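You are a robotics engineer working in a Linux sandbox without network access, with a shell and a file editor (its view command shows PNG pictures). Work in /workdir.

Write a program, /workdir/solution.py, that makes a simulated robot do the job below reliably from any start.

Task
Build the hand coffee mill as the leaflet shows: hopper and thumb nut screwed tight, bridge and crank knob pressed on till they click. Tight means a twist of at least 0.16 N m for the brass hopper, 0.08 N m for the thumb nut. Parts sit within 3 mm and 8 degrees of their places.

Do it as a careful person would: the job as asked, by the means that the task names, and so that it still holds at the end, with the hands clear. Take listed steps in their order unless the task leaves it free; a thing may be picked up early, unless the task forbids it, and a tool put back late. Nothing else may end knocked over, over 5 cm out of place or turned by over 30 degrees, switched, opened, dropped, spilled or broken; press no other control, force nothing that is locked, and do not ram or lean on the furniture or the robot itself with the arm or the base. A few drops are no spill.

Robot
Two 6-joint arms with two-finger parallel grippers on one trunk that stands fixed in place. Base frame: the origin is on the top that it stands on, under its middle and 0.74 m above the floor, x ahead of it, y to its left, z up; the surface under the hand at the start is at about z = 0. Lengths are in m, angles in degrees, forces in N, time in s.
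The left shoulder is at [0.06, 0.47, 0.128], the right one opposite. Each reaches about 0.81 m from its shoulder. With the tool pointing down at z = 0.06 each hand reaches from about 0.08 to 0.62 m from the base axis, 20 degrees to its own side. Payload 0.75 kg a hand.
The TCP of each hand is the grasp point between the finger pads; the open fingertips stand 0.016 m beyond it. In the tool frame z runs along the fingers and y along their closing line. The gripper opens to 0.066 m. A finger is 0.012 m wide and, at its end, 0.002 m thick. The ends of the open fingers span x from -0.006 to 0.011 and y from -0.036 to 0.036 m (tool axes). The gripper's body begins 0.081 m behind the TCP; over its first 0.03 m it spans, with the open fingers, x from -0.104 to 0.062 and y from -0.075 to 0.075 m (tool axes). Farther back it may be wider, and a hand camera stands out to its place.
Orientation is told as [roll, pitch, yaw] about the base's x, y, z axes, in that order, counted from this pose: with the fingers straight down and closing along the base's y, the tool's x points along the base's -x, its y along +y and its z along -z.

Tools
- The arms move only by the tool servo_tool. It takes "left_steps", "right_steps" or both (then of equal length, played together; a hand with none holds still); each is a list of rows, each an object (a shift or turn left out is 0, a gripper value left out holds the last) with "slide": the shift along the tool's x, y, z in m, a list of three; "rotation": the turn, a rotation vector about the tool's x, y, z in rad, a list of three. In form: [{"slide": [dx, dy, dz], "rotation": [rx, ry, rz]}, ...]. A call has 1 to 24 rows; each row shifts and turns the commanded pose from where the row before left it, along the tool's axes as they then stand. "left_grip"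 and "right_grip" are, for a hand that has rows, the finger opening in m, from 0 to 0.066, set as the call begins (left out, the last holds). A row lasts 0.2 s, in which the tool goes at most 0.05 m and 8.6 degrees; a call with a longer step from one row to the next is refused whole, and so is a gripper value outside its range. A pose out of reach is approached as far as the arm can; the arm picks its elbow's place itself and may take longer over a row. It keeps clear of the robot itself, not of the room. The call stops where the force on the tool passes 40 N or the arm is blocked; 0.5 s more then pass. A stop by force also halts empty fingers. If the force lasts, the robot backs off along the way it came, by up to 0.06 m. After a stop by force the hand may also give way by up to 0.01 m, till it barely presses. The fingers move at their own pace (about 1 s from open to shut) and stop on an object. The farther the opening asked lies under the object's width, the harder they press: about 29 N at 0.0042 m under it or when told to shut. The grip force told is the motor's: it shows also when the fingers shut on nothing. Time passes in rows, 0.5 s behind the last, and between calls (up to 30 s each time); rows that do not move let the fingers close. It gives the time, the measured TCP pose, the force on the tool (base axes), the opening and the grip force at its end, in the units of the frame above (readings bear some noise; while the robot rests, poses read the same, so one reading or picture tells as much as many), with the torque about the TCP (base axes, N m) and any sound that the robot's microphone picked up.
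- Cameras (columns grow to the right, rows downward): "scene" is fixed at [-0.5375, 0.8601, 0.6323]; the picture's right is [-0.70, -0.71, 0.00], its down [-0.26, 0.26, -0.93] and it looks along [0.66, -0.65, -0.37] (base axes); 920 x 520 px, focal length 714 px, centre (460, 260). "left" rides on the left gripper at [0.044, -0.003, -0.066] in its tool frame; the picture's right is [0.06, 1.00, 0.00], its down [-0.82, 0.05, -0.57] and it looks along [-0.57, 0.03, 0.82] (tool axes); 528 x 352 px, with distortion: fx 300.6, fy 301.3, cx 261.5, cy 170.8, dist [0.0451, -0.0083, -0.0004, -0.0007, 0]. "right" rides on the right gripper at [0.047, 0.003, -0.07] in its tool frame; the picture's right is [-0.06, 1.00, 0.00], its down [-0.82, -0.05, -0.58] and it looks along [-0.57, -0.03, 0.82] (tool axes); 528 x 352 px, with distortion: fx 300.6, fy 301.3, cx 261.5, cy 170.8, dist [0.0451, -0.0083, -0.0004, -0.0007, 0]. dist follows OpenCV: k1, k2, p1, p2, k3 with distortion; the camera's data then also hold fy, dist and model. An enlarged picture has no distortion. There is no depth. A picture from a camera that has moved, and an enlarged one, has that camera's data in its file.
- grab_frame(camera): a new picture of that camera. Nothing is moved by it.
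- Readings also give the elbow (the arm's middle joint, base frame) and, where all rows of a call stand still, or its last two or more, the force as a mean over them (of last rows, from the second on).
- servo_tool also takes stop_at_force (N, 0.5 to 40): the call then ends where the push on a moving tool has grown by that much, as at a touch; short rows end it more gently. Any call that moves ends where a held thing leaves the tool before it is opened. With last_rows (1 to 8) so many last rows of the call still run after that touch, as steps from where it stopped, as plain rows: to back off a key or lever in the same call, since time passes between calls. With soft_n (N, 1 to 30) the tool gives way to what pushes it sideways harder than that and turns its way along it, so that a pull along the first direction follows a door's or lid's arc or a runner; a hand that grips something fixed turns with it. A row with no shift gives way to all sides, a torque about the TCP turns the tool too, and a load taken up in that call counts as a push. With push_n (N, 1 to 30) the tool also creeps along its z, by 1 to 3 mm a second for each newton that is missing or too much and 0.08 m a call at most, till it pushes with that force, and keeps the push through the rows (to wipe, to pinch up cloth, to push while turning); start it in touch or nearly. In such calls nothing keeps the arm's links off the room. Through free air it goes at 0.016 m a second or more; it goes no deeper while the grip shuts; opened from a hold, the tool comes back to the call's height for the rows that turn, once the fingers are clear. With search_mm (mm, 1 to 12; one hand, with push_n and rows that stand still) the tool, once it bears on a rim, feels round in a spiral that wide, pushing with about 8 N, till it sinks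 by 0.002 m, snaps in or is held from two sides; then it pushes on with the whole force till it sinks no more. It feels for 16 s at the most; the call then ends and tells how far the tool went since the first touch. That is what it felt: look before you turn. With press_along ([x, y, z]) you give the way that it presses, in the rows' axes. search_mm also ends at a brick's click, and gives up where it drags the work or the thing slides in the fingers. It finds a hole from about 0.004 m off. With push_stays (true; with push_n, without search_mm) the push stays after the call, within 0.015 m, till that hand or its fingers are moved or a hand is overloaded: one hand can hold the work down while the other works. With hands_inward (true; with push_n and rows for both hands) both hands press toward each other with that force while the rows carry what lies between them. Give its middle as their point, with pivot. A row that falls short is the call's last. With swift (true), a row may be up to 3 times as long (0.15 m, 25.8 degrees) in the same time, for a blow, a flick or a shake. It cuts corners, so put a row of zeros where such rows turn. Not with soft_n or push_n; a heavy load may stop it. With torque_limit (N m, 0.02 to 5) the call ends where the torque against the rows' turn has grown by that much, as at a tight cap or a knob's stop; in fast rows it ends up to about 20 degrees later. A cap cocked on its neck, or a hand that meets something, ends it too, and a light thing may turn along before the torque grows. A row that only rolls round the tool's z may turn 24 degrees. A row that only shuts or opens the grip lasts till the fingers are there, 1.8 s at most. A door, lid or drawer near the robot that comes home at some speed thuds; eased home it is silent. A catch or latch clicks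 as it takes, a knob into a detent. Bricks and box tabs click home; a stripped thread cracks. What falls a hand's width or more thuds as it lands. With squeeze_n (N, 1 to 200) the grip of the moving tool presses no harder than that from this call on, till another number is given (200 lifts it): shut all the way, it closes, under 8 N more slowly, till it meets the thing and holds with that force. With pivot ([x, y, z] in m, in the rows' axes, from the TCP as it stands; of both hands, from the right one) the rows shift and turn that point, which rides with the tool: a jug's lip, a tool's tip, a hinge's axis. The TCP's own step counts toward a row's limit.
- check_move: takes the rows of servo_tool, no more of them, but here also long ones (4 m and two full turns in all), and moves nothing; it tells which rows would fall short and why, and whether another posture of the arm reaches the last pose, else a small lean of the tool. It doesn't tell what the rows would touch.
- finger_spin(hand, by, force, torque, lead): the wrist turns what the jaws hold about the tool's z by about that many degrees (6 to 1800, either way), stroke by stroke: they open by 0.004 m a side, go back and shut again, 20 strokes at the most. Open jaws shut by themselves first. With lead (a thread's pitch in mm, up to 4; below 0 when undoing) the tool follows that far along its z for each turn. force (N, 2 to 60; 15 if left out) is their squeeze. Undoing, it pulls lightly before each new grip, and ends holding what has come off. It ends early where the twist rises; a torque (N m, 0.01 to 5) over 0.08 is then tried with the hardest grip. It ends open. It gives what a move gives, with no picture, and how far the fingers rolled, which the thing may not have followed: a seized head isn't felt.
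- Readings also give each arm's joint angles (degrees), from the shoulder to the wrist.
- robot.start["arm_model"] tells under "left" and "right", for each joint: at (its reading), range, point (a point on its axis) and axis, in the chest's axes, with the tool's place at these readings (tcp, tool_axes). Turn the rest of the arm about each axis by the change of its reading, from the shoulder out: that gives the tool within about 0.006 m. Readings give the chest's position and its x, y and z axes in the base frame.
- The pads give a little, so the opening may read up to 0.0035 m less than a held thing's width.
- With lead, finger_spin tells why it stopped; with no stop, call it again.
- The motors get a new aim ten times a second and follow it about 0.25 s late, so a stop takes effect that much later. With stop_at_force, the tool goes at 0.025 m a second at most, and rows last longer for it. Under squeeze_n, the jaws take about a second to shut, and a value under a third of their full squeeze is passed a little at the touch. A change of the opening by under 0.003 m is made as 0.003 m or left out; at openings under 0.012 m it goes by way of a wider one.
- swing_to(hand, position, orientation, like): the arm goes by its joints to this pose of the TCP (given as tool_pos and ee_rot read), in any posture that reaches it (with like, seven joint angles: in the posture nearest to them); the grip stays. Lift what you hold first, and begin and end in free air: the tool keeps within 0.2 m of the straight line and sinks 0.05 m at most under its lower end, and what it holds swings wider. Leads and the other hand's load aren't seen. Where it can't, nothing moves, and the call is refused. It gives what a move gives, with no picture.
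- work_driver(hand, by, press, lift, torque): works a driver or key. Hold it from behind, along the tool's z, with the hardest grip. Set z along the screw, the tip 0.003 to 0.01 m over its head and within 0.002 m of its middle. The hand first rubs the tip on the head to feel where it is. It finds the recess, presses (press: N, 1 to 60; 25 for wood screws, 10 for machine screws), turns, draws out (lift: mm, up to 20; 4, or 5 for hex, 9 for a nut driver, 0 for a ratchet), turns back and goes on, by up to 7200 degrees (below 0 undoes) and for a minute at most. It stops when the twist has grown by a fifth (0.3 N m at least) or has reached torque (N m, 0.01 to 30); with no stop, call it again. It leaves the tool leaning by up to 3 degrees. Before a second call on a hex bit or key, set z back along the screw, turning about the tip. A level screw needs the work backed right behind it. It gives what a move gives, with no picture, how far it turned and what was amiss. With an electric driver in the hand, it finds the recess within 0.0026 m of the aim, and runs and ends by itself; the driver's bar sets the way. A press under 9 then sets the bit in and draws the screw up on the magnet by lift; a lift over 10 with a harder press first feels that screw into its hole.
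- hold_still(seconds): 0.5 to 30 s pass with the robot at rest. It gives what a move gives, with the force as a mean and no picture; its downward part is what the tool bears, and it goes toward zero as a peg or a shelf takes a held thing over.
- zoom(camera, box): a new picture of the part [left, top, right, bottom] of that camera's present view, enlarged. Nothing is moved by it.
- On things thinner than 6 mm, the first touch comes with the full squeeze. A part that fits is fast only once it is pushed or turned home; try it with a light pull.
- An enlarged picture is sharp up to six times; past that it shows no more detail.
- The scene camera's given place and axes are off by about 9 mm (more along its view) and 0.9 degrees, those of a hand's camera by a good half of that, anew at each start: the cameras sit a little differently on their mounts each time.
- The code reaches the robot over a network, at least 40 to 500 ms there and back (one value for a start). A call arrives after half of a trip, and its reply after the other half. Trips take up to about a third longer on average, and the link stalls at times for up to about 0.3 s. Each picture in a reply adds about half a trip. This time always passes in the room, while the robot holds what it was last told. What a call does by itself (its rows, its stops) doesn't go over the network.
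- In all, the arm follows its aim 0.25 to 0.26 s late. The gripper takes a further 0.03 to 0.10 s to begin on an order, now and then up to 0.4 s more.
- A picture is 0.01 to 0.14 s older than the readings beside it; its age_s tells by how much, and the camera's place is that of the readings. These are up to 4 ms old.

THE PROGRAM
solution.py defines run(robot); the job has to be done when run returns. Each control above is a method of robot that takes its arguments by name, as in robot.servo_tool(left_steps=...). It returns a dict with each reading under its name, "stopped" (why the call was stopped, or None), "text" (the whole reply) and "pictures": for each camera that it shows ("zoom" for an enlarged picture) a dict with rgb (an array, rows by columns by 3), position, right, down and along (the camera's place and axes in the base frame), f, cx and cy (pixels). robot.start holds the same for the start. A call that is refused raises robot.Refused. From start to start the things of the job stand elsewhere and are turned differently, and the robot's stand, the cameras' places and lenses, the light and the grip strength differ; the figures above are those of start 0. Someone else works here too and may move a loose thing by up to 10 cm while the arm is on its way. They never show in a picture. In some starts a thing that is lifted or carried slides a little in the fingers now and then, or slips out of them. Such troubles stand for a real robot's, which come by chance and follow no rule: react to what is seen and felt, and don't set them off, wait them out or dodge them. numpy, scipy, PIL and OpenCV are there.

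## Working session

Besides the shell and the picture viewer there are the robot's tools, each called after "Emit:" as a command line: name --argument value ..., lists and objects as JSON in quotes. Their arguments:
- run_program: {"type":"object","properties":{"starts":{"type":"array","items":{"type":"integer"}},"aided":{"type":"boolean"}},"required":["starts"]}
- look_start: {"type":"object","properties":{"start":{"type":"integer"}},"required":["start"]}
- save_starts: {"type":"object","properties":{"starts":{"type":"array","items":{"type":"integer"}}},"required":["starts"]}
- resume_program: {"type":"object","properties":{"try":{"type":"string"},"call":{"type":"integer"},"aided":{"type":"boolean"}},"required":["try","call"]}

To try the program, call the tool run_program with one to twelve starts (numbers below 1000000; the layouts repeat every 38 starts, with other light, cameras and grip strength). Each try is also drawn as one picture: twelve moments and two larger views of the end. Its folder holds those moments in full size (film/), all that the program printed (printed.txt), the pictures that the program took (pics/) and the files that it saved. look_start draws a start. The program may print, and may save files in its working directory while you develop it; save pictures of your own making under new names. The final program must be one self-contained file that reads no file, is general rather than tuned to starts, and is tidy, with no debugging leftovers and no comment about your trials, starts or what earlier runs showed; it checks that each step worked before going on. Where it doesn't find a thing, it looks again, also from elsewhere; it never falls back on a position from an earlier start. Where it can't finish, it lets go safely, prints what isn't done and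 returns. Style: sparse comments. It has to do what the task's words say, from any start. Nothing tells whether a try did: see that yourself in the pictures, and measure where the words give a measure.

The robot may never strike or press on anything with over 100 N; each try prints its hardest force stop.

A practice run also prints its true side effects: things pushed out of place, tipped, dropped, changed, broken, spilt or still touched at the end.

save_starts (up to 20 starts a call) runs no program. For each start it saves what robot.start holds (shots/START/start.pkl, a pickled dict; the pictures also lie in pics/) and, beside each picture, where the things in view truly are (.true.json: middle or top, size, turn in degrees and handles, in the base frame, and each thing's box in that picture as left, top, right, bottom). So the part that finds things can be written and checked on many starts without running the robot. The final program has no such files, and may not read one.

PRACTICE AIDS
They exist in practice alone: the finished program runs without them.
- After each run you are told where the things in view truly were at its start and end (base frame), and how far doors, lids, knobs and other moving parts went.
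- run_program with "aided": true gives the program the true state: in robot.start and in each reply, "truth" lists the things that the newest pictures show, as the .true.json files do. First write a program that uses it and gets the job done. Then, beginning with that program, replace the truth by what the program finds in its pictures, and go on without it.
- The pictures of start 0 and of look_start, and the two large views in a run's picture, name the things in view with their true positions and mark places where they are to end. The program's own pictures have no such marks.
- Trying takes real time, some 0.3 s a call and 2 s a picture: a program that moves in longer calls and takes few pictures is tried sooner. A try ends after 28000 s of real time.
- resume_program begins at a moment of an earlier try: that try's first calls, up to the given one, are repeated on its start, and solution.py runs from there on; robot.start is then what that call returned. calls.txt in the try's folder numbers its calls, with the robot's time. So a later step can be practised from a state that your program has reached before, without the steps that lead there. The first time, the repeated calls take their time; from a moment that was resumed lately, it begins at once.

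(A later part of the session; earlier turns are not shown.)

```bash
cd /workdir; cat src/p0_base.py src/p1_shape.py src/p2_parts.py src/p3_fit.py
```

```text
"""Builds the hand coffee mill: every part is found and steered by fitting its outline in the hand cameras."""
import numpy as np
import cv2
from scipy.spatial import ConvexHull
from scipy.spatial.transform import Rotation

MM = 1e-3
DEG = np.pi / 180
EX, EY, EZ = np.eye(3)


# ---------------------------------------------------------------- poses

def unit(v):
    v = np.asarray(v, float)
    return v / (np.linalg.norm(v, axis=-1, keepdims=True) + 1e-12)


def norm(v):
    return float(np.linalg.norm(v))


def wrap(angle, period=2 * np.pi):
    return (angle + period / 2) % period - period / 2


def rot(vector):
    return cv2.Rodrigues(np.asarray(vector, float))[0]


def rotvec(matrix):
    return Rotation.from_matrix(matrix[:3, :3]).as_rotvec()


def pose(p=(0, 0, 0), turn=None):
    T = np.eye(4)
    T[:3, 3] = p
    if turn is not None:
        turn = np.asarray(turn, float)
        T[:3, :3] = turn if turn.ndim == 2 else rot(turn)
    return T


def inv(T):
    return pose(-T[:3, :3].T @ T[:3, 3], T[:3, :3].T)


def apply(T, points):
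    return np.asarray(points) @ T[:3, :3].T + T[:3, 3]


def shifted(T, by):
    return pose(T[:3, 3] + by, T[:3, :3])


def nudged(T, step):
    """Shifts a pose and turns it about its own origin, both in the outer axes."""
    return pose(T[:3, 3] + step[:3], rot(step[3:]) @ T[:3, :3])


def gap_to(A, B):
    return np.r_[B[:3, 3] - A[:3, 3], rotvec(B[:3, :3] @ A[:3, :3].T)]


def squared_up(matrix):
    u, _, v = np.linalg.svd(np.asarray(matrix, float))
    return u @ v


def turn_between(a, b):
    axis = np.cross(unit(a), unit(b))
    return unit(axis) * np.arctan2(norm(axis), unit(a) @ unit(b))


def heading(v):
    return float(np.arctan2(v[1], v[0]))


def level(angle):
    return np.array([np.cos(angle), np.sin(angle), 0.0])


def tilt_of(T):
    return float(np.arccos(np.clip(T[2, 2], -1, 1)))


# ---------------------------------------------------------------- shapes

class Shape:
    """Solids that hide what lies behind them, and the edges that show in a picture. Built in mm."""

    def __init__(self, round_=False):
        self.round = round_
        self.points, self.tangents, self.weights = np.zeros((0, 3)), np.zeros((0, 3)), np.zeros(0)
        self.bands, self.walls, self.hulls = np.zeros((0, 6)), [], []
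        self.corners = np.zeros((0, 3))

    def _add(self, points, tangents, weight):
        self.points = np.vstack([self.points, points * MM])
        self.tangents = np.vstack([self.tangents, tangents])
        self.weights = np.r_[self.weights, np.full(len(points), weight)]
        return self

    def circle(self, r, z, n=40, at=(0, 0), weight=1.0, arc=(0, 360)):
        a = (arc[0] + (np.arange(n) + 0.5) / n * (arc[1] - arc[0])) * DEG
        ring = np.c_[at[0] + r * np.cos(a), at[1] + r * np.sin(a), np.full(n, z)]
        return self._add(ring, np.c_[-np.sin(a), np.cos(a), np.zeros(n)], weight)

    def line(self, a, b, n=12, weight=1.0):
        a, b = np.array(a, float), np.array(b, float)
        s = (np.arange(n)[:, None] + 0.5) / n
        return self._add(a + s * (b - a), np.tile(unit(b - a), (n, 1)), weight)

    def loop(self, corners, n=12, weight=1.0):
        for a, b in zip(corners, corners[1:] + corners[:1]):
            self.line(a, b, n, weight)
        return self

    def wall(self, r0, z0, r1, z1, n=8, at=(0, 0), weight=1.0):
        """The two outlines of a round wall, which depend on where it is seen from."""
        self.walls.append((np.array([r0, z0, r1, z1, *at]) * MM, n, weight))
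        return self

    def lathe(self, profile, at=(0, 0)):
        p = np.array(profile, float)
        bands = np.c_[p, np.roll(p, -1, 0), np.tile(at, (len(p), 1))]
        self.bands = np.vstack([self.bands, bands[np.maximum(bands[:, 0], bands[:, 2]) > 0] * MM])
        r, a = p[:, 0].max(), np.arange(12) * np.pi / 6
        rims = [np.c_[at[0] + r * np.cos(a), at[1] + r * np.sin(a), np.full(12, z)] for z in (p[:, 1].min(), p[:, 1].max())]
        self.corners = np.vstack([self.corners, np.vstack(rims) * MM])
        return self

    def hull(self, corners):
        corners = np.array(corners, float) * MM
        self.hulls.append(np.unique(ConvexHull(corners).equations.round(9), axis=0))
        self.corners = np.vstack([self.corners, corners])
        return self

    def block(self, xs, ys, zs):
        return self.hull([(x, y, z) for x in xs for y in ys for z in zs])

    def edges(self, eye):
        points, tangents, weights = [self.points], [self.tangents], [self.weights]
        for (r0, z0, r1, z1, x, y), n, weight in self.walls:
            e = eye - (x, y, 0)
            cosine = (r0 + (r1 - r0) * (e[2] - z0) / (z1 - z0)) / (np.hypot(e[0], e[1]) + 1e-9)
            for side in (-1, 1):
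                out = level(heading(e) + side * np.arccos(np.clip(cosine, -1, 1)))
                a, b = out * (r0 + 2e-5) + (x, y, z0), out * (r1 + 2e-5) + (x, y, z1)
                points.append(a + (np.arange(n)[:, None] + 0.5) / n * (b - a))
                tangents.append(np.tile(unit(b - a), (n, 1)))
                weights.append(np.full(n, weight if abs(cosine) < 0.98 else 0.0))
        return np.vstack(points), np.vstack(tangents), np.concatenate(weights)

    def hides(self, points, eye, skin=0.5 * MM):
        """Which of the points cannot be seen from the eye."""
        rays = eye - points
        reach = np.linalg.norm(rays, axis=1)
        rays = rays / reach[:, None]
        hidden = np.zeros(len(points), bool)
        with np.errstate(divide='ignore', invalid='ignore'):
            for planes in self.hulls:
                rate = rays @ planes[:, :3].T
                t = -(points @ planes[:, :3].T + planes[:, 3]) / np.where(abs(rate) < 1e-9, 1e-9, rate)
                first = np.maximum(np.where(rate < 0, t, -1).max(1), 0)
                hidden |= np.minimum(np.where(rate >= 0, t, 9).min(1), reach) - first > skin
            if len(self.bands):
                r0, z0, r1, z1, x, y = self.bands.T
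                px, py, pz = points[:, :1] - x, points[:, 1:2] - y, points[:, 2:] - z0
                dx, dy, dz = rays[:, :1], rays[:, 1:2], rays[:, 2:]
                flat = abs(z1 - z0) < 1e-7
                t = -pz / dz
                r = np.hypot(px + t * dx, py + t * dy)
                hit = flat & (t > skin) & (t < reach[:, None]) & ((r - r0) * (r - r1) < 0)
                slope = (r1 - r0) / np.where(flat, 1, z1 - z0)
                rim = r0 + slope * pz
                a = dx * dx + dy * dy - (slope * dz) ** 2
                b = px * dx + py * dy - rim * slope * dz
                root = np.sqrt(b * b - a * (px * px + py * py - rim * rim))
                for t in ((-b + root) / a, (-b - root) / a):
                    z = pz + t * dz
                    hit |= ~flat & (t > skin) & (t < reach[:, None]) & (z * (z - z1 + z0) < 0)
                hidden |= hit.any(1)
        return hidden


# ---------------------------------------------------------------- the kit

def square(half, z):
    return [(-half, -half, z), (half, -half, z), (half, half, z), (-half, half, z)]


def case_shape(front=True):
    s = Shape()
    s.block((-61.6, 61.6), (-61.6, 61.6), (0, 12)).loop(square(61.6, 12.1), 10).loop(square(61.6, 0.4), 10, 0.6)
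    s.block((-56, 56), (-56, 56), (54, 74)).loop(square(56, 74), 16).loop(square(56, 54), 10, 0.6)
    for x, y, _ in square(1, 0):
        s.line((56 * x, 56 * y, 54), (56 * x, 56 * y, 74), 4).line((51.9 * x, 51.9 * y, 12), (51.9 * x, 51.9 * y, 54), 6)
    a, b, c, d = square(51.9, 12.1)
    s.line(b, c, 10).line(c, d, 10).line(d, a, 10)
    if front:
        s.block((-51.9, -28.6), (-51.9, 51.9), (12, 54)).block((28.6, 51.9), (-51.9, 51.9), (12, 54))
        s.block((-29, 29), (40, 51.9), (12, 54))
        for x in (-1, 1):
            s.line((51.9 * x, -51.9, 12.1), (28.6 * x, -51.9, 12.1), 4).line((28.6 * x, -51.9, 12), (28.6 * x, -51.9, 54), 8)
    else:
        s.block((-51.9, 51.9), (-51.9, 51.9), (12, 54)).line(a, b, 10)
    rim = [(34, 74), (34, 78), (26.2, 78), (26.2, 86.7), (23.9, 86.7), (23.9, 77.5), (11.3, 77.5), (11.3, 74.05)]
    s.lathe(rim).circle(4.2, 74.05, 16).wall(26.2, 78, 26.2, 86.7, 3)
    for r, z in rim:
        s.circle(r, z + 0.05, 36 if r > 20 else 20, weight=0.5 if z in (78, 77.5) and r < 30 else 1)
    return s


CASE, PLAIN_CASE = case_shape(), case_shape(False)


# ---------------------------------------------------------------- fitting a shape to pictures

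class View:
    """An undistorted picture. Poses that go with it are in its camera's axes."""

    def __init__(self, picture):
        self.rgb = picture['rgb']
        self.f, self.centre = picture['f'], np.array([picture['cx'], picture['cy']]) - 0.5
        self.size = np.array(self.rgb.shape[1::-1])
        self.told = pose(picture['position'], squared_up(np.c_[picture['right'], picture['down'], picture['along']]))
        self.tone = cv2.GaussianBlur(self.rgb.astype(np.float32), (0, 0), 0.7) + 25

    def pixels(self, points):
        points = np.asarray(points)
        return points[..., :2] / np.maximum(points[..., 2:], 1e-3) * self.f + self.centre

    def rays(self, pixels):
        xy = (np.asarray(pixels, float) - self.centre) / self.f
        return np.concatenate([xy, np.ones_like(xy[..., :1])], -1)

    def inside(self, pixels, margin=2):
        return ((pixels > margin) & (pixels < self.size - 1 - margin)).all(-1)

    def steps(self, pixels, normals, reach):
        """The change in tone along each normal from -reach to reach pixels, and the tone there."""
        along = np.arange(-reach - 1, reach + 2, dtype=np.float32)[None, :, None]
        line = pixels[:, None].astype(np.float32) + along * normals[:, None].astype(np.float32)
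        aside = (normals[:, None, ::-1] * (1, -1)).astype(np.float32)
        tone = sum(cv2.remap(self.tone, line + k * aside, None, cv2.INTER_LINEAR, borderMode=cv2.BORDER_REPLICATE)
                   for k in (-2.5, -1.25, 0, 1.25, 2.5)) / 5
        change = (tone[:, 2:] - tone[:, :-2]) / 2
        grey = change.mean(2, keepdims=True)
        return np.sqrt(grey[..., 0] ** 2 + 2 * ((change - grey) ** 2).mean(2)), tone[:, 1:-1].mean(2)


def outline(view, shape, T, blockers=()):
    """The visible edge points of a shape: places in the camera, pixels, normals in the picture, weights, indices."""
    eye = inv(T)[:3, 3]
    local, tangents, weights = shape.edges(eye)
    points = apply(T, local)
    pixels = view.pixels(points)
    keep = np.flatnonzero((weights > 0) & (points[:, 2] > 0.01) & view.inside(pixels, 3))
    keep = keep[~shape.hides(local[keep], eye)]
    for other, where in blockers:
        back = inv(where)
        keep = keep[~other.hides(apply(back, points[keep]), back[:3, 3])]
    points, pixels = points[keep], pixels[keep]
    way = unit(view.pixels(points + 1e-4 * tangents[keep] @ T[:3, :3].T) - pixels)
    return points, pixels, way[:, ::-1] * (1, -1), weights[keep], keep


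def clarity(strength):
    return strength ** 2 / (strength ** 2 + 0.022 ** 2)


def nearest_edges(view, pixels, normals, spread):
    """For each point the likeliest edge along its normal: its distance in pixels and how much it counts."""
    reach = int(np.clip(2.5 * spread, 3, 60))
    s, tone = view.steps(pixels, normals, reach)
    peak = (s[:, 1:-1] >= s[:, :-2]) & (s[:, 1:-1] > s[:, 2:])
    mid = (s / tone)[:, 1:-1]
    away = np.arange(1 - reach, reach)
    worth = peak * clarity(mid) * (mid / (mid.max(1, keepdims=True) + 1e-9)) ** 0.3 * np.exp(-0.5 * (away / spread) ** 2)
    rows, best = np.arange(len(s)), worth.argmax(1)
    a, b, c = s[rows, best], s[rows, best + 1], s[rows, best + 2]
    return away[best] + np.clip(0.5 * (a - c) / (a - 2 * b + c - 1e-9), -0.5, 0.5), (clarity(mid) * peak)[rows, best]


def pixel_rates(view, points, normals, origin):
    """How far each point moves along its normal for a shift of the shape and a turn about its origin."""
    z = points[:, 2:]
    shift = view.f / z * np.c_[normals, -(normals * points[:, :2]).sum(1) / z[:, 0]]
    return np.c_[shift, np.cross(points - origin, shift)]


def stiffness(shift, turn):
    return np.diag(1 / np.r_[np.broadcast_to(shift, 3), np.broadcast_to(turn, 3)] ** 2)


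class Fit:
    def __init__(self, T, score, count, firmness):
        self.T, self.score, self.count, self.firmness = T, score, count, firmness


def refine(views, shape, T, prior, blockers=(), spreads=(6, 4, 3, 2, 1.5, 1.2), around=None):
    """Moves the pose till the shape's edges lie on the pictures' edges; the prior ties it to where it is expected."""
    around = T if around is None else around
    score, count, H = 0.0, 0, np.zeros((6, 6))
    for spread in spreads:
        rates, misses, counts, weights = [], [], [], []
        for view in views:
            points, pixels, normals, weight, _ = outline(view, shape, T, blockers)
            if len(points):
                miss, clear = nearest_edges(view, pixels, normals, spread)
                rates.append(pixel_rates(view, points, normals, T[:3, 3]))
                misses.append(miss)
                counts.append(clear * weight)
                weights.append(weight)
        if not rates:
            return Fit(T, 0.0, 0, H)
        J, miss, worth = np.vstack(rates), np.concatenate(misses), np.concatenate(counts)
        pull, step = gap_to(T, around), np.zeros(6)
        for _ in range(4):
            w = worth / (1 + ((miss - J @ step) / (0.6 * spread)) ** 2) ** 2 / (0.7 + 0.5 * spread) ** 2
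            H = (J.T * w) @ J
            step = np.linalg.solve(H + prior, J.T @ (w * miss) + prior @ pull)
        T = nudged(T, step)
        count = len(miss)
        score = float(worth @ np.exp(-0.5 * (miss - J @ step) ** 2) / np.concatenate(weights).sum())
    return Fit(T, score, count, H)


def slide_search(view, shape, T, reach, blockers=(), keep=3):
    """The poses, shifted across the picture by up to so many pixels, at which most edges are met."""
    _, pixels, normals, weights, _ = outline(view, shape, T, blockers)
    if len(pixels) < 8:
        return []
    pitch = max(1.5, reach / 22)
    radius = int(reach / pitch)
    scale = 1 / pitch
    small = cv2.resize(np.log(cv2.GaussianBlur(view.tone, (0, 0), 0.35 * pitch)), None, fx=scale, fy=scale, interpolation=cv2.INTER_AREA)
    gx, gy = (cv2.Sobel(small, cv2.CV_32F, *d, ksize=3, scale=0.125) for d in ((1, 0), (0, 1)))
    xx, xy, yy = (gx * gx).mean(2), (gx * gy).mean(2), (gy * gy).mean(2)
    size = np.sqrt(xx + yy)
    worth = clarity(0.7 * size) * size / np.maximum(cv2.dilate(size, np.ones((3, 3))), 1e-6) / (xx + yy + 1e-9)
    pad = radius + 1
    cos2, sin2 = (np.pad(a * worth, pad) for a in (xx - yy, 2 * xy))
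    total = np.zeros((2 * radius + 1, 2 * radius + 1), np.float32)
    for (u, v), (nx, ny), weight in zip(np.round((pixels + 0.5) * scale - 0.5).astype(int) + pad, normals, weights):
        window = np.s_[v - radius:v + radius + 1, u - radius:u + radius + 1]
        total += weight * np.maximum(cos2[window] * (nx * nx - ny * ny) + sin2[window] * (2 * nx * ny), 0) ** 2
    away = np.arange(-radius, radius + 1)
    total = cv2.GaussianBlur(total, (0, 0), 0.6) * (1 - 0.1 * (away ** 2 + away[:, None] ** 2) / radius ** 2)
    rows, cols = np.nonzero(total >= cv2.dilate(total, np.ones((5, 5))))
    found = []
    for k in np.argsort(-total[rows, cols])[:keep]:
        ray = view.rays(view.pixels(T[:3, 3]) + pitch * np.array([away[cols[k]], away[rows[k]]]))
        found.append((float(total[rows[k], cols[k]] / weights.sum()), pose(unit(ray) * norm(T[:3, 3]), T[:3, :3])))
    return found
```

```bash
cd /workdir; cat src/p4_arm.py src/p5_calib.py
```

```text
# ---------------------------------------------------------------- one arm

FINGERS_DOWN = np.diag([-1.0, 1.0, -1.0])
OPEN = 0.066
TIP = 0.016
SAG = np.array([0, 2.35, 1.8, 6.4, 2.0, 0]) * DEG
PLAY = np.array([0.22, 0.7, 0.6, 0.14, 0.2, 0.38]) * DEG
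GAIN = np.array([43, 265, 227, 10.4, 37, 10.4])
ERROR_SIZES = np.r_[np.array([1.5, 1.2, 1.2, 4, 4, 4]) * DEG, [4 * MM] * 3, [0.45 * DEG] * 3, np.array([1.0, 1.5, 2.0, 2.0]) * DEG]


class Trouble(Exception):
    pass


def hand_turn(facing, lean=0.0):
    """The tool's axes: the camera looks toward `facing`, and the fingers lean that way from straight down."""
    return rot(EZ * facing) @ rot(-EY * lean) @ FINGERS_DOWN


class Arm:
    """Kinematics and motion. Poses are true ones: the errors learnt from pictures are taken into account."""

    def __init__(self, robot, side):
        self.robot, self.side = robot, side
        self.sign = 1 if side == 'left' else -1
        start, used = robot.start, [0, 1, 3, 4, 5, 6]
        model = start['arm_model'][side]
        chest = pose(start['chest position'], squared_up(np.transpose(start['chest axes'])))
        self.q0 = np.array(model['at'])[used] * DEG
        self.limits = np.array(model['range'])[used] * DEG
        self.pivots = apply(chest, np.array(model['point'])[used])
        self.axes = unit(np.array(model['axis'])[used]) @ chest[:3, :3].T
        self.home = chest @ pose(model['tcp'], squared_up(np.transpose(model['tool_axes'])))
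        self.shoulder = self.pivots[1]
        picture = start['pictures'][side]
        self.told_mount = inv(self.home) @ View(picture).told
        self.lens = picture['f'], np.array([picture['cx'], picture['cy']]), np.array(picture['rgb'].shape[1::-1])
        self.errors = np.zeros(16)
        self.q, self.gap, self.force, self.reply = self.q0.copy(), start[side + '_finger_gap'], np.zeros(3), start
        self.lag = np.zeros(6)
        self.drift = np.zeros((6, 2))
        self.drift_doubt = np.tile(np.diag([0.2, 0.1]) ** 2 * DEG ** 2, (6, 1, 1))
        self.aim = self.chain(self.q - SAG * self.load(self.q))[0]
        self.held = None

    def chain(self, q):
        R, t = np.eye(3), np.zeros(3)
        axes, pivots = np.empty((6, 3)), np.empty((6, 3))
        for j in range(6):
            axes[j], pivots[j] = R @ self.axes[j], R @ self.pivots[j] + t
            R = R @ rot(self.axes[j] * (q[j] - self.q0[j]))
            t = pivots[j] - R @ self.pivots[j]
        T = pose(t, R) @ self.home
        return T, np.vstack([np.cross(axes, T[:3, 3] - pivots).T, axes.T]), pivots

    def load(self, q):
        T, J, _ = self.chain(q)
        return J.T @ np.r_[-EZ, 0.1 * T[1, 2], -0.1 * T[0, 2], 0]

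    def bend(self, q):
        return self.errors[:6] + np.r_[0, self.errors[12:], 0] * self.load(q)

    def tool(self, q=None):
        q = self.q if q is None else q
        return self.chain(q + self.bend(q))[0]

    @property
    def mount(self):
        return self.told_mount @ pose(self.errors[6:9], self.errors[9:12])

    def invert(self, T, q):
        q = q.copy()
        for _ in range(25):
            now, J, _ = self.chain(q)
            miss = gap_to(now, T)
            if abs(miss).max() < 1e-6:
                return q
            step = np.linalg.solve(J.T @ J + 1e-7 * np.eye(6), J.T @ miss)
            q += step / max(1, abs(step).max() / 0.5)
        return None

    def solve(self, T, near=None):
        """The motor angles for a true pose, or None."""
        if near is None:
            wrist = T[:3, 3] - 0.2 * T[:3, 2] - self.shoulder
            if norm(wrist) > 0.6:
                return None
            near = np.array([0, 0, 100, 0, 75, 0]) * DEG
            near[0] = wrap(self.q0[0] + self.axes[0, 2] * (heading(wrist) - heading(self.pivots[4] - self.shoulder)))
            seed = self.chain(near)[0]
            near[5] = rotvec(seed.T[:3, :3] @ rot(turn_between(T[:3, 2], seed[:3, 2])) @ T[:3, :3])[2] * (self.axes[5] @ self.home[:3, 2])
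            q = self.solve(T, near)
            if q is not None:
                q[5] = wrap(q[5])
            return q
        q = self.invert(T, near + self.bend(near))
        return None if q is None else q - self.bend(q - self.errors[:6])

    def room(self, q):
        """The least angle left to a joint's end or to a stretched or flipped posture."""
        if q is None:
            return -1.0
        return float(min((q - self.limits[:, 0]).min(), (self.limits[:, 1] - q).min(), q[2] - 22 * DEG, q[4] - 12 * DEG))

    def read(self, reply):
        side = self.side
        if side + '_tool_pos' in reply:
            turn = Rotation.from_euler('xyz', reply[side + '_ee_rot'], degrees=True).as_matrix() @ FINGERS_DOWN
            q = np.array(reply[side + '_joint angles'])[[0, 1, 3, 4, 5, 6]] * DEG
            fine = self.invert(pose(reply[side + '_tool_pos'], turn), q)
            self.q = fine if fine is not None and abs(fine - q).max() < DEG else q
            self.gap, self.force, self.reply = reply[side + '_finger_gap'], np.array(reply[side + '_ft_force']), reply

    def aim_for(self, q, lag):
        return q - SAG * self.load(q) - self.drift[:, 0] + (PLAY + self.drift[:, 1]) * lag

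    def send(self, aims, grip=None, **options):
        """Plays commanded joint angles, one a row. Returns why the arm stopped, if it did."""
        rows = []
        for q in aims:
            T = self.chain(q)[0]
            first, gap = self.aim, gap_to(self.aim, T)
            parts = int(max(norm(gap[:3]) / 0.048, norm(gap[3:]) / (8.3 * DEG))) + 1
            for k in range(1, parts + 1):
                goal = nudged(first, gap * k / parts)
                step, self.aim = inv(self.aim) @ goal, goal
                rows.append({'slide': step[:3, 3].tolist(), 'rotation': rotvec(step).tolist()})
        if grip is not None:
            options[self.side + '_grip'] = float(np.clip(grip, 0, OPEN))
        rows = rows or [{'slide': [0.0, 0.0, 0.0]}]
        for first in range(0, len(rows), 24):
            reply = self.robot.servo_tool(**{self.side + '_steps': rows[first:first + 24]}, **options)
            options.pop(self.side + '_grip', None)
            self.read(reply)
            if reply['stopped'] or 'short' in reply['text']:
                self.resync()
                return reply['stopped'] or 'fell short'
        return None

    def resync(self):
        self.aim, self.lag = self.chain(self.q)[0], np.zeros(6)

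    def play(self, path, grip=None, learn=True, **options):
        """Follows motor angles, leading each joint by its friction, and then takes the lead off so that it rests."""
        aims, before, start = [], self.q, self.q
        for q in path:
            self.lag = np.clip(self.lag + (q - before) / (0.03 * DEG), -1, 1)
            aims.append(self.aim_for(q, self.lag))
            before = q
        lag, self.lag = self.lag, np.zeros(6)
        stop = self.send(aims + aims[-1:] * 2 + [self.aim_for(before, self.lag)], grip, **options)
        if learn and not stop:
            self.learn(self.q - before, lag, abs(before - start).max())
        return stop

    def learn(self, miss, lag, travel):
        for j in np.flatnonzero(abs(lag) > 0.99):
            doubt = self.drift_doubt[j] + np.diag([0.03 * DEG + min(0.01 * travel, 0.2 * DEG), 0.01 * DEG]) ** 2
            h = np.array([1, -lag[j]])
            gain = doubt @ h / (h @ doubt @ h + (0.05 * DEG) ** 2)
            self.drift[j] += gain * np.clip(miss[j], -0.6 * DEG, 0.6 * DEG)
            self.drift_doubt[j] = doubt - np.outer(gain, h @ doubt)

    @staticmethod
    def timing(rows):
        n = int(np.ceil(rows + min(2.0, 1.5 * rows)))
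        speed = np.minimum(np.minimum(np.arange(n) + 0.5, n - 0.5 - np.arange(n)), 2.5)
        return np.cumsum(speed) / speed.sum()

    def straight(self, T, speed=0.1, start=None):
        q = self.q if start is None else start
        first = self.tool(q)
        gap, path = gap_to(first, T), []
        for s in self.timing(max(norm(gap[:3]) / (0.2 * speed), norm(gap[3:]) / (6.5 * DEG), 0.01)):
            q = self.solve(nudged(first, gap * s), q)
            if self.room(q) < -8 * DEG or (q < self.limits[:, 0]).any() or (q > self.limits[:, 1]).any():
                raise Trouble('a pose is out of reach of the %s arm' % self.side)
            path.append(q)
        return path

    def move(self, T, speed=0.1, grip=None, **options):
        return self.play(self.straight(T, speed), grip, **options)

    def settle(self, T, within=0.4 * MM, tries=6):
        """Corrects the rest position till the fingertips are that close to the pose."""
        for _ in range(tries):
            if self.miss(T) < within:
                break
            if self.play(self.straight(T, 0.05)):
                break
        return self.miss(T)

    def miss(self, T):
        gap = gap_to(self.tool(), T)
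        return max(norm(gap[:3] * (1, 1, 0.6)), 0.06 * norm(gap[3:]))

    def grip(self, opening, **options):
        return self.send([], opening, **options)

    def look(self, target=None, size=None):
        """A picture that just holds a ball of that size at the target; else the whole view."""
        f, centre, full = self.lens
        box = np.r_[0, 0, full]
        if target is not None:
            p = apply(inv(self.tool() @ self.mount), target)
            half = np.clip(f * size / 2 / max(p[2], 0.02), full[1] / 12, full[1] / 2) * np.array([full[0] / full[1], 1])
            middle = np.clip(centre + f * p[:2] / max(p[2], 0.02), half, full - half)
            box = np.r_[middle - half, middle + half]
        return self.snap(box)

    def snap(self, box):
        view = View(self.robot.zoom(camera=self.side, box=[int(round(v)) for v in box])['pictures']['zoom'])
        q = self.invert(view.told @ inv(self.told_mount), self.q)
        if q is not None and abs(q - self.q).max() < 2 * DEG:
            self.q = q
        view.arm, view.q, view.gap = self, self.q, self.gap
        return view

    def camera(self, q=None):
        return self.tool(q) @ self.mount

    def pose_to_see(self, target, facing, lean, distance):
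        turn = hand_turn(facing, lean)
        eye = np.asarray(target) - turn @ self.mount[:3, 2] * distance
        return pose(eye - turn @ self.mount[:3, 3], turn)


# ---------------------------------------------------------------- learning the arms' errors

def skew(v):
    return np.array([[0, -v[2], v[1]], [v[2], 0, -v[0]], [-v[1], v[0], 0]])


class Calibration:
    """Joint, bending and camera errors of both arms, fitted to sightings of the case and of the fingertips."""

    def __init__(self, arms):
        self.arms, self.sightings, self.tips, self.stands = arms, [], {}, []

    @property
    def case(self):
        x, y, yaw = self.stands[-1]
        return pose((x, y, 0), EZ * yaw)

    def new_stand(self, T):
        self.stands.append(np.array([T[0, 3], T[1, 3], heading(T[:3, 0])]))

    def add(self, view, fit):
        doubt = np.linalg.inv(fit.firmness + stiffness(0.02, 0.2)) + np.linalg.inv(stiffness(0.35 * MM, 0.15 * DEG))
        self.sightings.append((view.arm, view.q, fit.T, np.linalg.inv(doubt), len(self.stands) - 1))
        self.solve()

    def solve(self):
        for _ in range(4):
            n = 32 + 3 * len(self.stands)
            H, g = np.eye(n) * 1e-2, np.zeros(n)
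            for k, arm in enumerate(self.arms):
                own = np.arange(16 * k, 16 * k + 16)
                H[own, own] += ERROR_SIZES ** -2
                g[own] -= arm.errors / ERROR_SIZES ** 2
                if arm in self.tips:
                    seen, firmness = self.tips[arm]
                    J = np.block([[np.eye(3), -skew(seen[:3, 3])], [np.zeros((3, 3)), np.eye(3)]])
                    miss = gap_to(seen, inv(arm.mount))
                    H[np.ix_(own[6:12], own[6:12])] += J.T @ firmness @ J
                    g[own[6:12]] += J.T @ firmness @ miss
            for arm, q, seen, firmness, stand in self.sightings:
                tool, rates, _ = arm.chain(q + arm.bend(q))
                camera = tool @ arm.mount
                back, where = camera[:3, :3].T, camera @ seen
                rates[:3] += np.cross(rates[3:].T, where[:3, 3] - tool[:3, 3]).T
                J, k = np.zeros((6, n)), 16 * self.arms.index(arm)
                J[:, k:k + 6] = np.vstack([back @ rates[:3], back @ rates[3:]])
                J[:, k + 6:k + 12] = np.block([[np.eye(3), -skew(seen[:3, 3])], [np.zeros((3, 3)), np.eye(3)]])
                J[:, k + 12:k + 16] = J[:, k + 1:k + 5] * arm.load(q)[1:5]
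                J[:3, 32 + 3 * stand:34 + 3 * stand], J[3:, 34 + 3 * stand] = -back[:, :2], -back[:, 2]
                x, y, yaw = self.stands[stand]
                miss = gap_to(seen, inv(camera) @ pose((x, y, 0), EZ * yaw))
                miss[3:] -= back[:, 2] * np.round(miss[3:] @ back[:, 2] / (np.pi / 2)) * np.pi / 2
                weight = firmness / (1 + miss @ firmness @ miss / 60) if len(self.sightings) > 12 else firmness
                H += J.T @ weight @ J
                g += J.T @ weight @ miss
            step = np.linalg.solve(H, g)
            for k, arm in enumerate(self.arms):
                arm.errors = arm.errors + step[16 * k:16 * k + 16]
            self.stands = list(np.array(self.stands).reshape(-1, 3) + step[32:].reshape(-1, 3))
```

```bash
cd /workdir; cat dev/x0.py dev/vz.py dev/build.py dev/mont.py dev/t1.py dev/t2.py
```

```text
import numpy as np, cv2, time, os, pickle
from scipy.spatial.transform import Rotation as Rot
R0=np.diag([-1.,1.,-1.])
def rot_of(rpy): return Rot.from_euler('xyz',rpy,degrees=True).as_matrix()@R0
def rpy_of(R): return Rot.from_matrix(R@R0).as_euler('xyz',degrees=True)
def save(n,p): cv2.imwrite(n+'.png',p['rgb'][:,:,::-1])
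CAM={'left':np.array([0.044,-0.003,-0.066]),'right':np.array([0.047,0.003,-0.07])}
def unit(v): v=np.array(v,float); return v/np.linalg.norm(v)
def view_pose(hand,P,dist,yaw,pitch):
    R=rot_of([0,pitch,yaw])
    al=R@unit([-0.57,0.03 if hand=='left' else -0.03,0.82])
    c=np.array(P)-al*dist
    return c-R@CAM[hand],R
def proj(p,P):
    d=np.array(P)-p['position']; z=d@p['along']
    return np.array([p['cx']+p['f']*(d@p['right'])/z,p['cy']+p['f']*(d@p['down'])/z]),z
def truth(r):
    t=r['truth']
    return t['things'] if isinstance(t,dict) else t
class Log:
    def __init__(s,robot):
        s.r=robot; s.start=robot.start; s.Refused=robot.Refused; s.f=open('log.pkl','wb'); s.n=0
        s.put('start',{},robot.start)
    def put(s,name,kw,r):
        d={k:v for k,v in r.items() if k not in('pictures','scene','left','right')}
        d['pictures']={}
        for c,p in r.get('pictures',{}).items():
            q={k:v for k,v in p.items() if k!='rgb'}
            q['jpg']=cv2.imencode('.jpg',p['rgb'][:,:,::-1],[1,96,cv2.IMWRITE_JPEG_SAMPLING_FACTOR,cv2.IMWRITE_JPEG_SAMPLING_FACTOR_444])[1].tobytes()
            d['pictures'][c]=q
        pickle.dump((s.n,name,kw,d),s.f); s.f.flush()
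    def note(s,**kw): s.put('note',kw,{})
    def __getattr__(s,name):
        fn=getattr(s.r,name)
        def call(**kw):
            s.n+=1
            r=fn(**kw); s.put(name,kw,r); return r
        return call
def load(run):
    import glob
    f=open(glob.glob(f'/workdir/runs/{run:03d}_*/log.pkl')[0] if isinstance(run,int) else run,'rb'); out=[]
    while True:
        try: out.append(pickle.load(f))
        except EOFError: return out
def rgb(p): return cv2.imdecode(np.frombuffer(p['jpg'],np.uint8),1)[:,:,::-1]
class Kin:
    def __init__(s,start,hand):
        m=start['arm_model'][hand]; k=[0,1,3,4,5,6]
        s.q0=np.radians(np.array(m['at'])[k]); s.pt=np.array(m['point'])[k]+[0,0,0.128]; s.ax=np.array([unit(m['axis'][i]) for i in k])
        s.p=np.array(m['tcp'])+[0,0,0.128]; R=np.array(m['tool_axes']).T; u,_,v=np.linalg.svd(R); s.R=u@v
    def fk(s,q,jac=False):
        R=np.eye(3); t=np.zeros(3); A=[];P=[]
        for a,p,d in zip(s.ax,s.pt,q-s.q0):
            A.append(R@a); P.append(R@p+t)
            Rj=Rot.from_rotvec(a*d).as_matrix(); t=t+R@(p-Rj@p); R=R@Rj
        p=R@s.p+t
        if jac:
            A=np.array(A); return p,R@s.R,np.vstack([np.cross(A,p-np.array(P)).T,A.T])
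        return p,R@s.R
    def ik(s,p,R,q):
        q=q.copy()
        for i in range(20):
            p1,R1,J=s.fk(q,True); e=np.r_[p-p1,Rot.from_matrix(R@R1.T).as_rotvec()]
            q+=np.linalg.solve(J.T@J+1e-9*np.eye(6),J.T@e)
            if abs(e).max()<1e-8: break
        return q
def qof(r,h): return np.radians(np.array(r[h+'_joint angles'])[[0,1,3,4,5,6]])
import sys,glob,os
from x0 import load,rgb,Log,Kin,qof,truth,rot_of,rpy_of
from mont import mont
for _f in sorted(glob.glob('/workdir/src/p*.py')): exec(compile(open(_f).read(),_f,'exec'))
np.set_printoptions(precision=2,suppress=True,linewidth=200)
def mkview(p):
    q=dict(p); q['rgb']=rgb(p); return View(q)
def draw(view,items,blockers=(),s=1,gain=1.0):
    im=view.rgb[:,:,::-1].astype(np.float32)
    im=np.ascontiguousarray((255*(im/255)**(1/gain)).astype(np.uint8))
    im=cv2.resize(im,None,fx=s,fy=s,interpolation=cv2.INTER_CUBIC)
    cols=[(0,255,0),(255,0,255),(0,255,255),(255,255,0),(0,0,255)]
    for k,(sh,T) in enumerate(items):
        _,px,n,_,_=outline(view,sh,T,blockers)
        for p in px: cv2.circle(im,tuple(np.round(((p+0.5)*s-0.5)*8).astype(int)),8 if s>1 else 6,cols[k%5],-1,cv2.LINE_AA,3)
    return im
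def fit_dims(build,dims,data,free=None,spreads=(4,3,2,2,1.5,1.2,1.2),prior_mm=1.0,verbose=True,sig={}):
    """data: list of [view,T,blockers]; joint fit of dims and poses"""
    free=list(dims) if free is None else free; d0=dict(dims); dims=dict(dims)
    for sp in spreads:
        sh=build(dims); shs=[build({**dims,k:dims[k]+0.01}) for k in free]
        S=np.diag([1/sig.get(k,prior_mm)**2 for k in free]); g=S@np.array([d0[k]-dims[k] for k in free]); keep=[]
        for item in data:
            v,T,bl=item
            pts,px,n,w,idx=outline(v,sh,T,bl)
            if len(pts)<10: keep.append(None); continue
            miss,cl=nearest_edges(v,px,n,sp); J=pixel_rates(v,pts,n,T[:3,3]); eye=inv(T)[:3,3]
            D=np.array([((v.pixels(apply(T,s.edges(eye)[0][idx]))-px)*n).sum(1)/0.01 for s in shs]).T
            w=w*cl/(1+(miss/(0.7*sp))**2)**2
            H=(J.T*w)@J+stiffness(0.01,0.1); B=(J.T*w)@D; Hi=np.linalg.inv(H); b=J.T@(w*miss)
            S+=(D.T*w)@D-B.T@Hi@B; g+=D.T@(w*miss)-B.T@Hi@b; keep.append((Hi,B,b))
        dd=np.linalg.solve(S,g)
        for k,x in zip(free,dd): dims[k]+=x
        for item,kk in zip(data,keep):
            if kk: item[1]=nudged(item[1],kk[0]@(kk[2]-kk[1]@dd))
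    sd=np.sqrt(np.diag(np.linalg.inv(S)))
    if verbose: print(' '.join(f'{k}={dims[k]:.2f}({s:.2f})' for k,s in zip(free,sd)))
    return dims
def tpose(t):
    return pose(np.array(t['centre'])-[0,0,t['size'][2]/2],[0,0,t['yaw']*DEG])
import glob,sys
src=''.join(open(f).read() for f in sorted(glob.glob('/workdir/src/p*.py')))
if len(sys.argv)>1:
    src+='\n\nimport sys; sys.path.insert(0,"/workdir/dev")\nfrom x0 import Log,truth\n'+open(sys.argv[1]).read()
open('/workdir/solution.py','w').write(src.rstrip()+'\n')
compile(src,'solution.py','exec')
import cv2,numpy as np,sys,glob
def mont(files,out='/tmp/a.png',cols=3,w=528,flip=False,label=True):
    ims=[]
    for f in files:
        im=cv2.imread(f) if isinstance(f,str) else f
        if im is None: continue
        if flip: im=im[::-1,::-1]
        h=int(w*2/3)
        s=min(w/im.shape[1],h/im.shape[0]); im=cv2.resize(im,None,fx=s,fy=s,interpolation=cv2.INTER_AREA if s<1 else cv2.INTER_LINEAR)
        c=np.zeros((h,w,3),np.uint8); c[:min(h,im.shape[0]),:min(w,im.shape[1])]=im[:h,:w]
        if label and isinstance(f,str): cv2.putText(c,f.split('/')[-1][:-4],(3,13),0,0.45,(0,255,255),1)
        ims.append(c)
    while len(ims)%cols: ims.append(np.zeros_like(ims[0]))
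    cv2.imwrite(out,np.vstack([np.hstack(ims[i:i+cols]) for i in range(0,len(ims),cols)]))
if __name__=='__main__':
    import argparse
    a=argparse.ArgumentParser(); a.add_argument('f',nargs='+'); a.add_argument('-o',default='/tmp/a.png'); a.add_argument('-c',type=int,default=3); a.add_argument('-w',type=int,default=528); a.add_argument('-r',action='store_true')
    a=a.parse_args(); mont(a.f,a.o,a.c,a.w,a.r)
import pickle
np.set_printoptions(precision=2,suppress=True,linewidth=200)
def swing(arm,T):
    q1=arm.solve(T)
    if arm.room(q1)<0: print('no',T[:3,3]); return False
    q0=arm.q; a=arm.tool(); path=[]
    n=max(norm(T[:3,3]-a[:3,3])/0.04,abs(q1-q0).max()/(7*DEG),norm(gap_to(a,T)[3:])/(7*DEG))
    for s in arm.timing(n):
        q=q0+s*(q1-q0); X=arm.tool(q); X[2,3]=max(X[2,3],a[2,3]+s*(T[2,3]-a[2,3])); qq=arm.solve(X,q); path.append(q if qq is None else qq)
    st=arm.play(path)
    if st: print('STOP',st)
    return True
def run(robot):
    robot=Log(robot)
    T=truth(robot.start); names={}
    for t in T: names.setdefault(t['name'],t)
    t=names['mill case']; Tc=pose(np.array(t['centre'])*[1,1,0],EZ*t['yaw']*DEG)
    arms=[Arm(robot,'left'),Arm(robot,'right')]; cal=Calibration(arms); cal.new_stand(Tc)
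    park=lambda a:swing(a,pose((0.27,0.36*a.sign,0.25),hand_turn(-a.sign*0.5)))
    park(arms[1]); keep=[]
    for arm in arms:
        for facing,lean,dist in [(60,10,.26),(5,10,.25),(-30,25,.25),(110,5,.24),(170,-10,.25),(60,35,.27),(60,-10,.2),(30,0,.18)]:
            P=arm.pose_to_see(Tc[:3,3]+EZ*0.06,-arm.sign*facing*DEG,lean*DEG,dist)
            if not swing(arm,P): continue
            m0=gap_to(arm.tool(),P)
            v=arm.look(Tc[:3,3]+EZ*0.05,0.17); E=inv(arm.camera())@cal.case
            fs=[refine([v],CASE,T1,stiffness(0.02,0.1),spreads=(12,10,8,6,5,4,3,2,1.5,1.2)) for sc,T1 in slide_search(v,CASE,E,70)]
            f=max(fs,key=lambda f:f.score); g=gap_to(E,f.T); cal.add(v,f)
            print(arm.side,facing,lean,'miss',m0[:3]/MM,'score',round(f.score,2),'innov',g[:3]/MM,g[3:]/DEG)
        print(arm.errors[:6]/DEG,arm.errors[6:9]/MM,arm.errors[9:]/DEG,cal.stands,arm.drift.T/DEG)
        rng=np.random.default_rng(0)
        for i in range(10):
            P=pose(np.array([0.19,0,0.2])+rng.uniform(-.02,.02,3),hand_turn(-arm.sign*70*DEG+rng.uniform(-.3,.3)))
            if i==0: swing(arm,P)
            else: arm.move(P)
            ms=[arm.miss(P)]
            for k in range(5):
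                if ms[-1]<0.3*MM: break
                ms.append(arm.settle(P,0.3*MM,1))
            P2=shifted(P,-0.02*EZ); arm.move(P2,0.03); g=gap_to(arm.tool(),P2)
            print(np.array(ms)/MM,'down',g[:3]/MM,g[3:]/DEG,arm.force)
        print(arm.drift.T/DEG)
        swing(arm,pose((0.15,0.2*arm.sign,0.22),hand_turn(-arm.sign*0.5)))
        for g in (0.066,0.05,0.035,0.02,0.066):
            arm.grip(g); v=arm.snap([110,20,418,225]); keep.append(('fingers',arm.side,robot.n,arm.gap,arm.mount))
        for n in (['ball bearing','cone burr','ring burr','brass hopper','grounds drawer','spindle'] if arm.sign>0 else ['hopper lid','spacer','crank','bearing bridge','thumb nut','crank knob']):
            t=names[n]; c=np.array(t['centre']); f0=heading(c-arm.shoulder)
            for df,lean in [(0,-20),(0,10),(50,30),(-60,0),(-20,38)]:
                d=0.19 if max(t['size'])>0.05 else 0.16
                if n=='spindle':
                    c=np.array(t['centre'])+EZ*(0.05 if df in(0,50) else -0.0); d=0.14 if df in (0,50) else 0.24; lean=max(lean,15)+(10 if df==0 and lean>0 else 0)
                P=arm.pose_to_see(c,f0+df*DEG,lean*DEG,d+(0.03 if lean>20 else 0))
                if not swing(arm,pose(np.r_[P[:2,3],0.2],P[:3,:3])): continue
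                try: arm.move(P)
                except Trouble: continue
                v=arm.look(c,(max(t['size']) if n!='spindle' or d>0.2 else 0.03)*1.15+0.012); keep.append((n,arm.side,robot.n,arm.gap,arm.camera()))
                arm.move(pose(np.r_[P[:2,3],0.2],P[:3,:3]),0.2)
        park(arm)
    pickle.dump(keep,open('keep.pkl','wb'))

import pickle
np.set_printoptions(precision=2,suppress=True,linewidth=200)
def swing(arm,T):
    q1=arm.solve(T)
    if arm.room(q1)<0: print('no',T[:3,3]); return False
    q0=arm.q; a=arm.tool(); path=[]
    n=max(norm(T[:3,3]-a[:3,3])/0.04,abs(q1-q0).max()/(7*DEG),norm(gap_to(a,T)[3:])/(7*DEG))
    for s in arm.timing(n):
        q=q0+s*(q1-q0); X=arm.tool(q); X[2,3]=max(X[2,3],a[2,3]+s*(T[2,3]-a[2,3])); qq=arm.solve(X,q); path.append(q if qq is None else qq)
    st=arm.play(path)
    if st: print('STOP',st)
    return True
def run(robot):
    robot=Log(robot)
    arms=[Arm(robot,'left'),Arm(robot,'right')]
    swing(arms[1],pose((0.3,-0.3,0.25),hand_turn(0.5)))
    a=arms[0]
    swing(a,pose((0.2,0,0.2),hand_turn(-70*DEG)))
    c=a.invert(a.aim,a.q); c0=c.copy(); q0=a.q.copy(); print(q0/DEG,(q0-c0)/DEG)
    def show(tag): print(tag,'cmd',(c-c0)/DEG,'q',(a.q-q0)/DEG,a.force,a.reply['time'])
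    for j in (1,2,4,0,3,5):
        for d,n in ((0.2,8),(-0.2,12),(0.2,4)):
            for k in range(n):
                c[j]+=d*DEG; a.send([c]); show('ramp')
            a.read(robot.hold_still(seconds=2)); show('hold')
        for d in (1.5,-1.5):
            c[j]+=d*DEG; a.send([c]); show('step')
            for s in (0.5,2,8):
                a.read(robot.hold_still(seconds=s)); show('hold')
```

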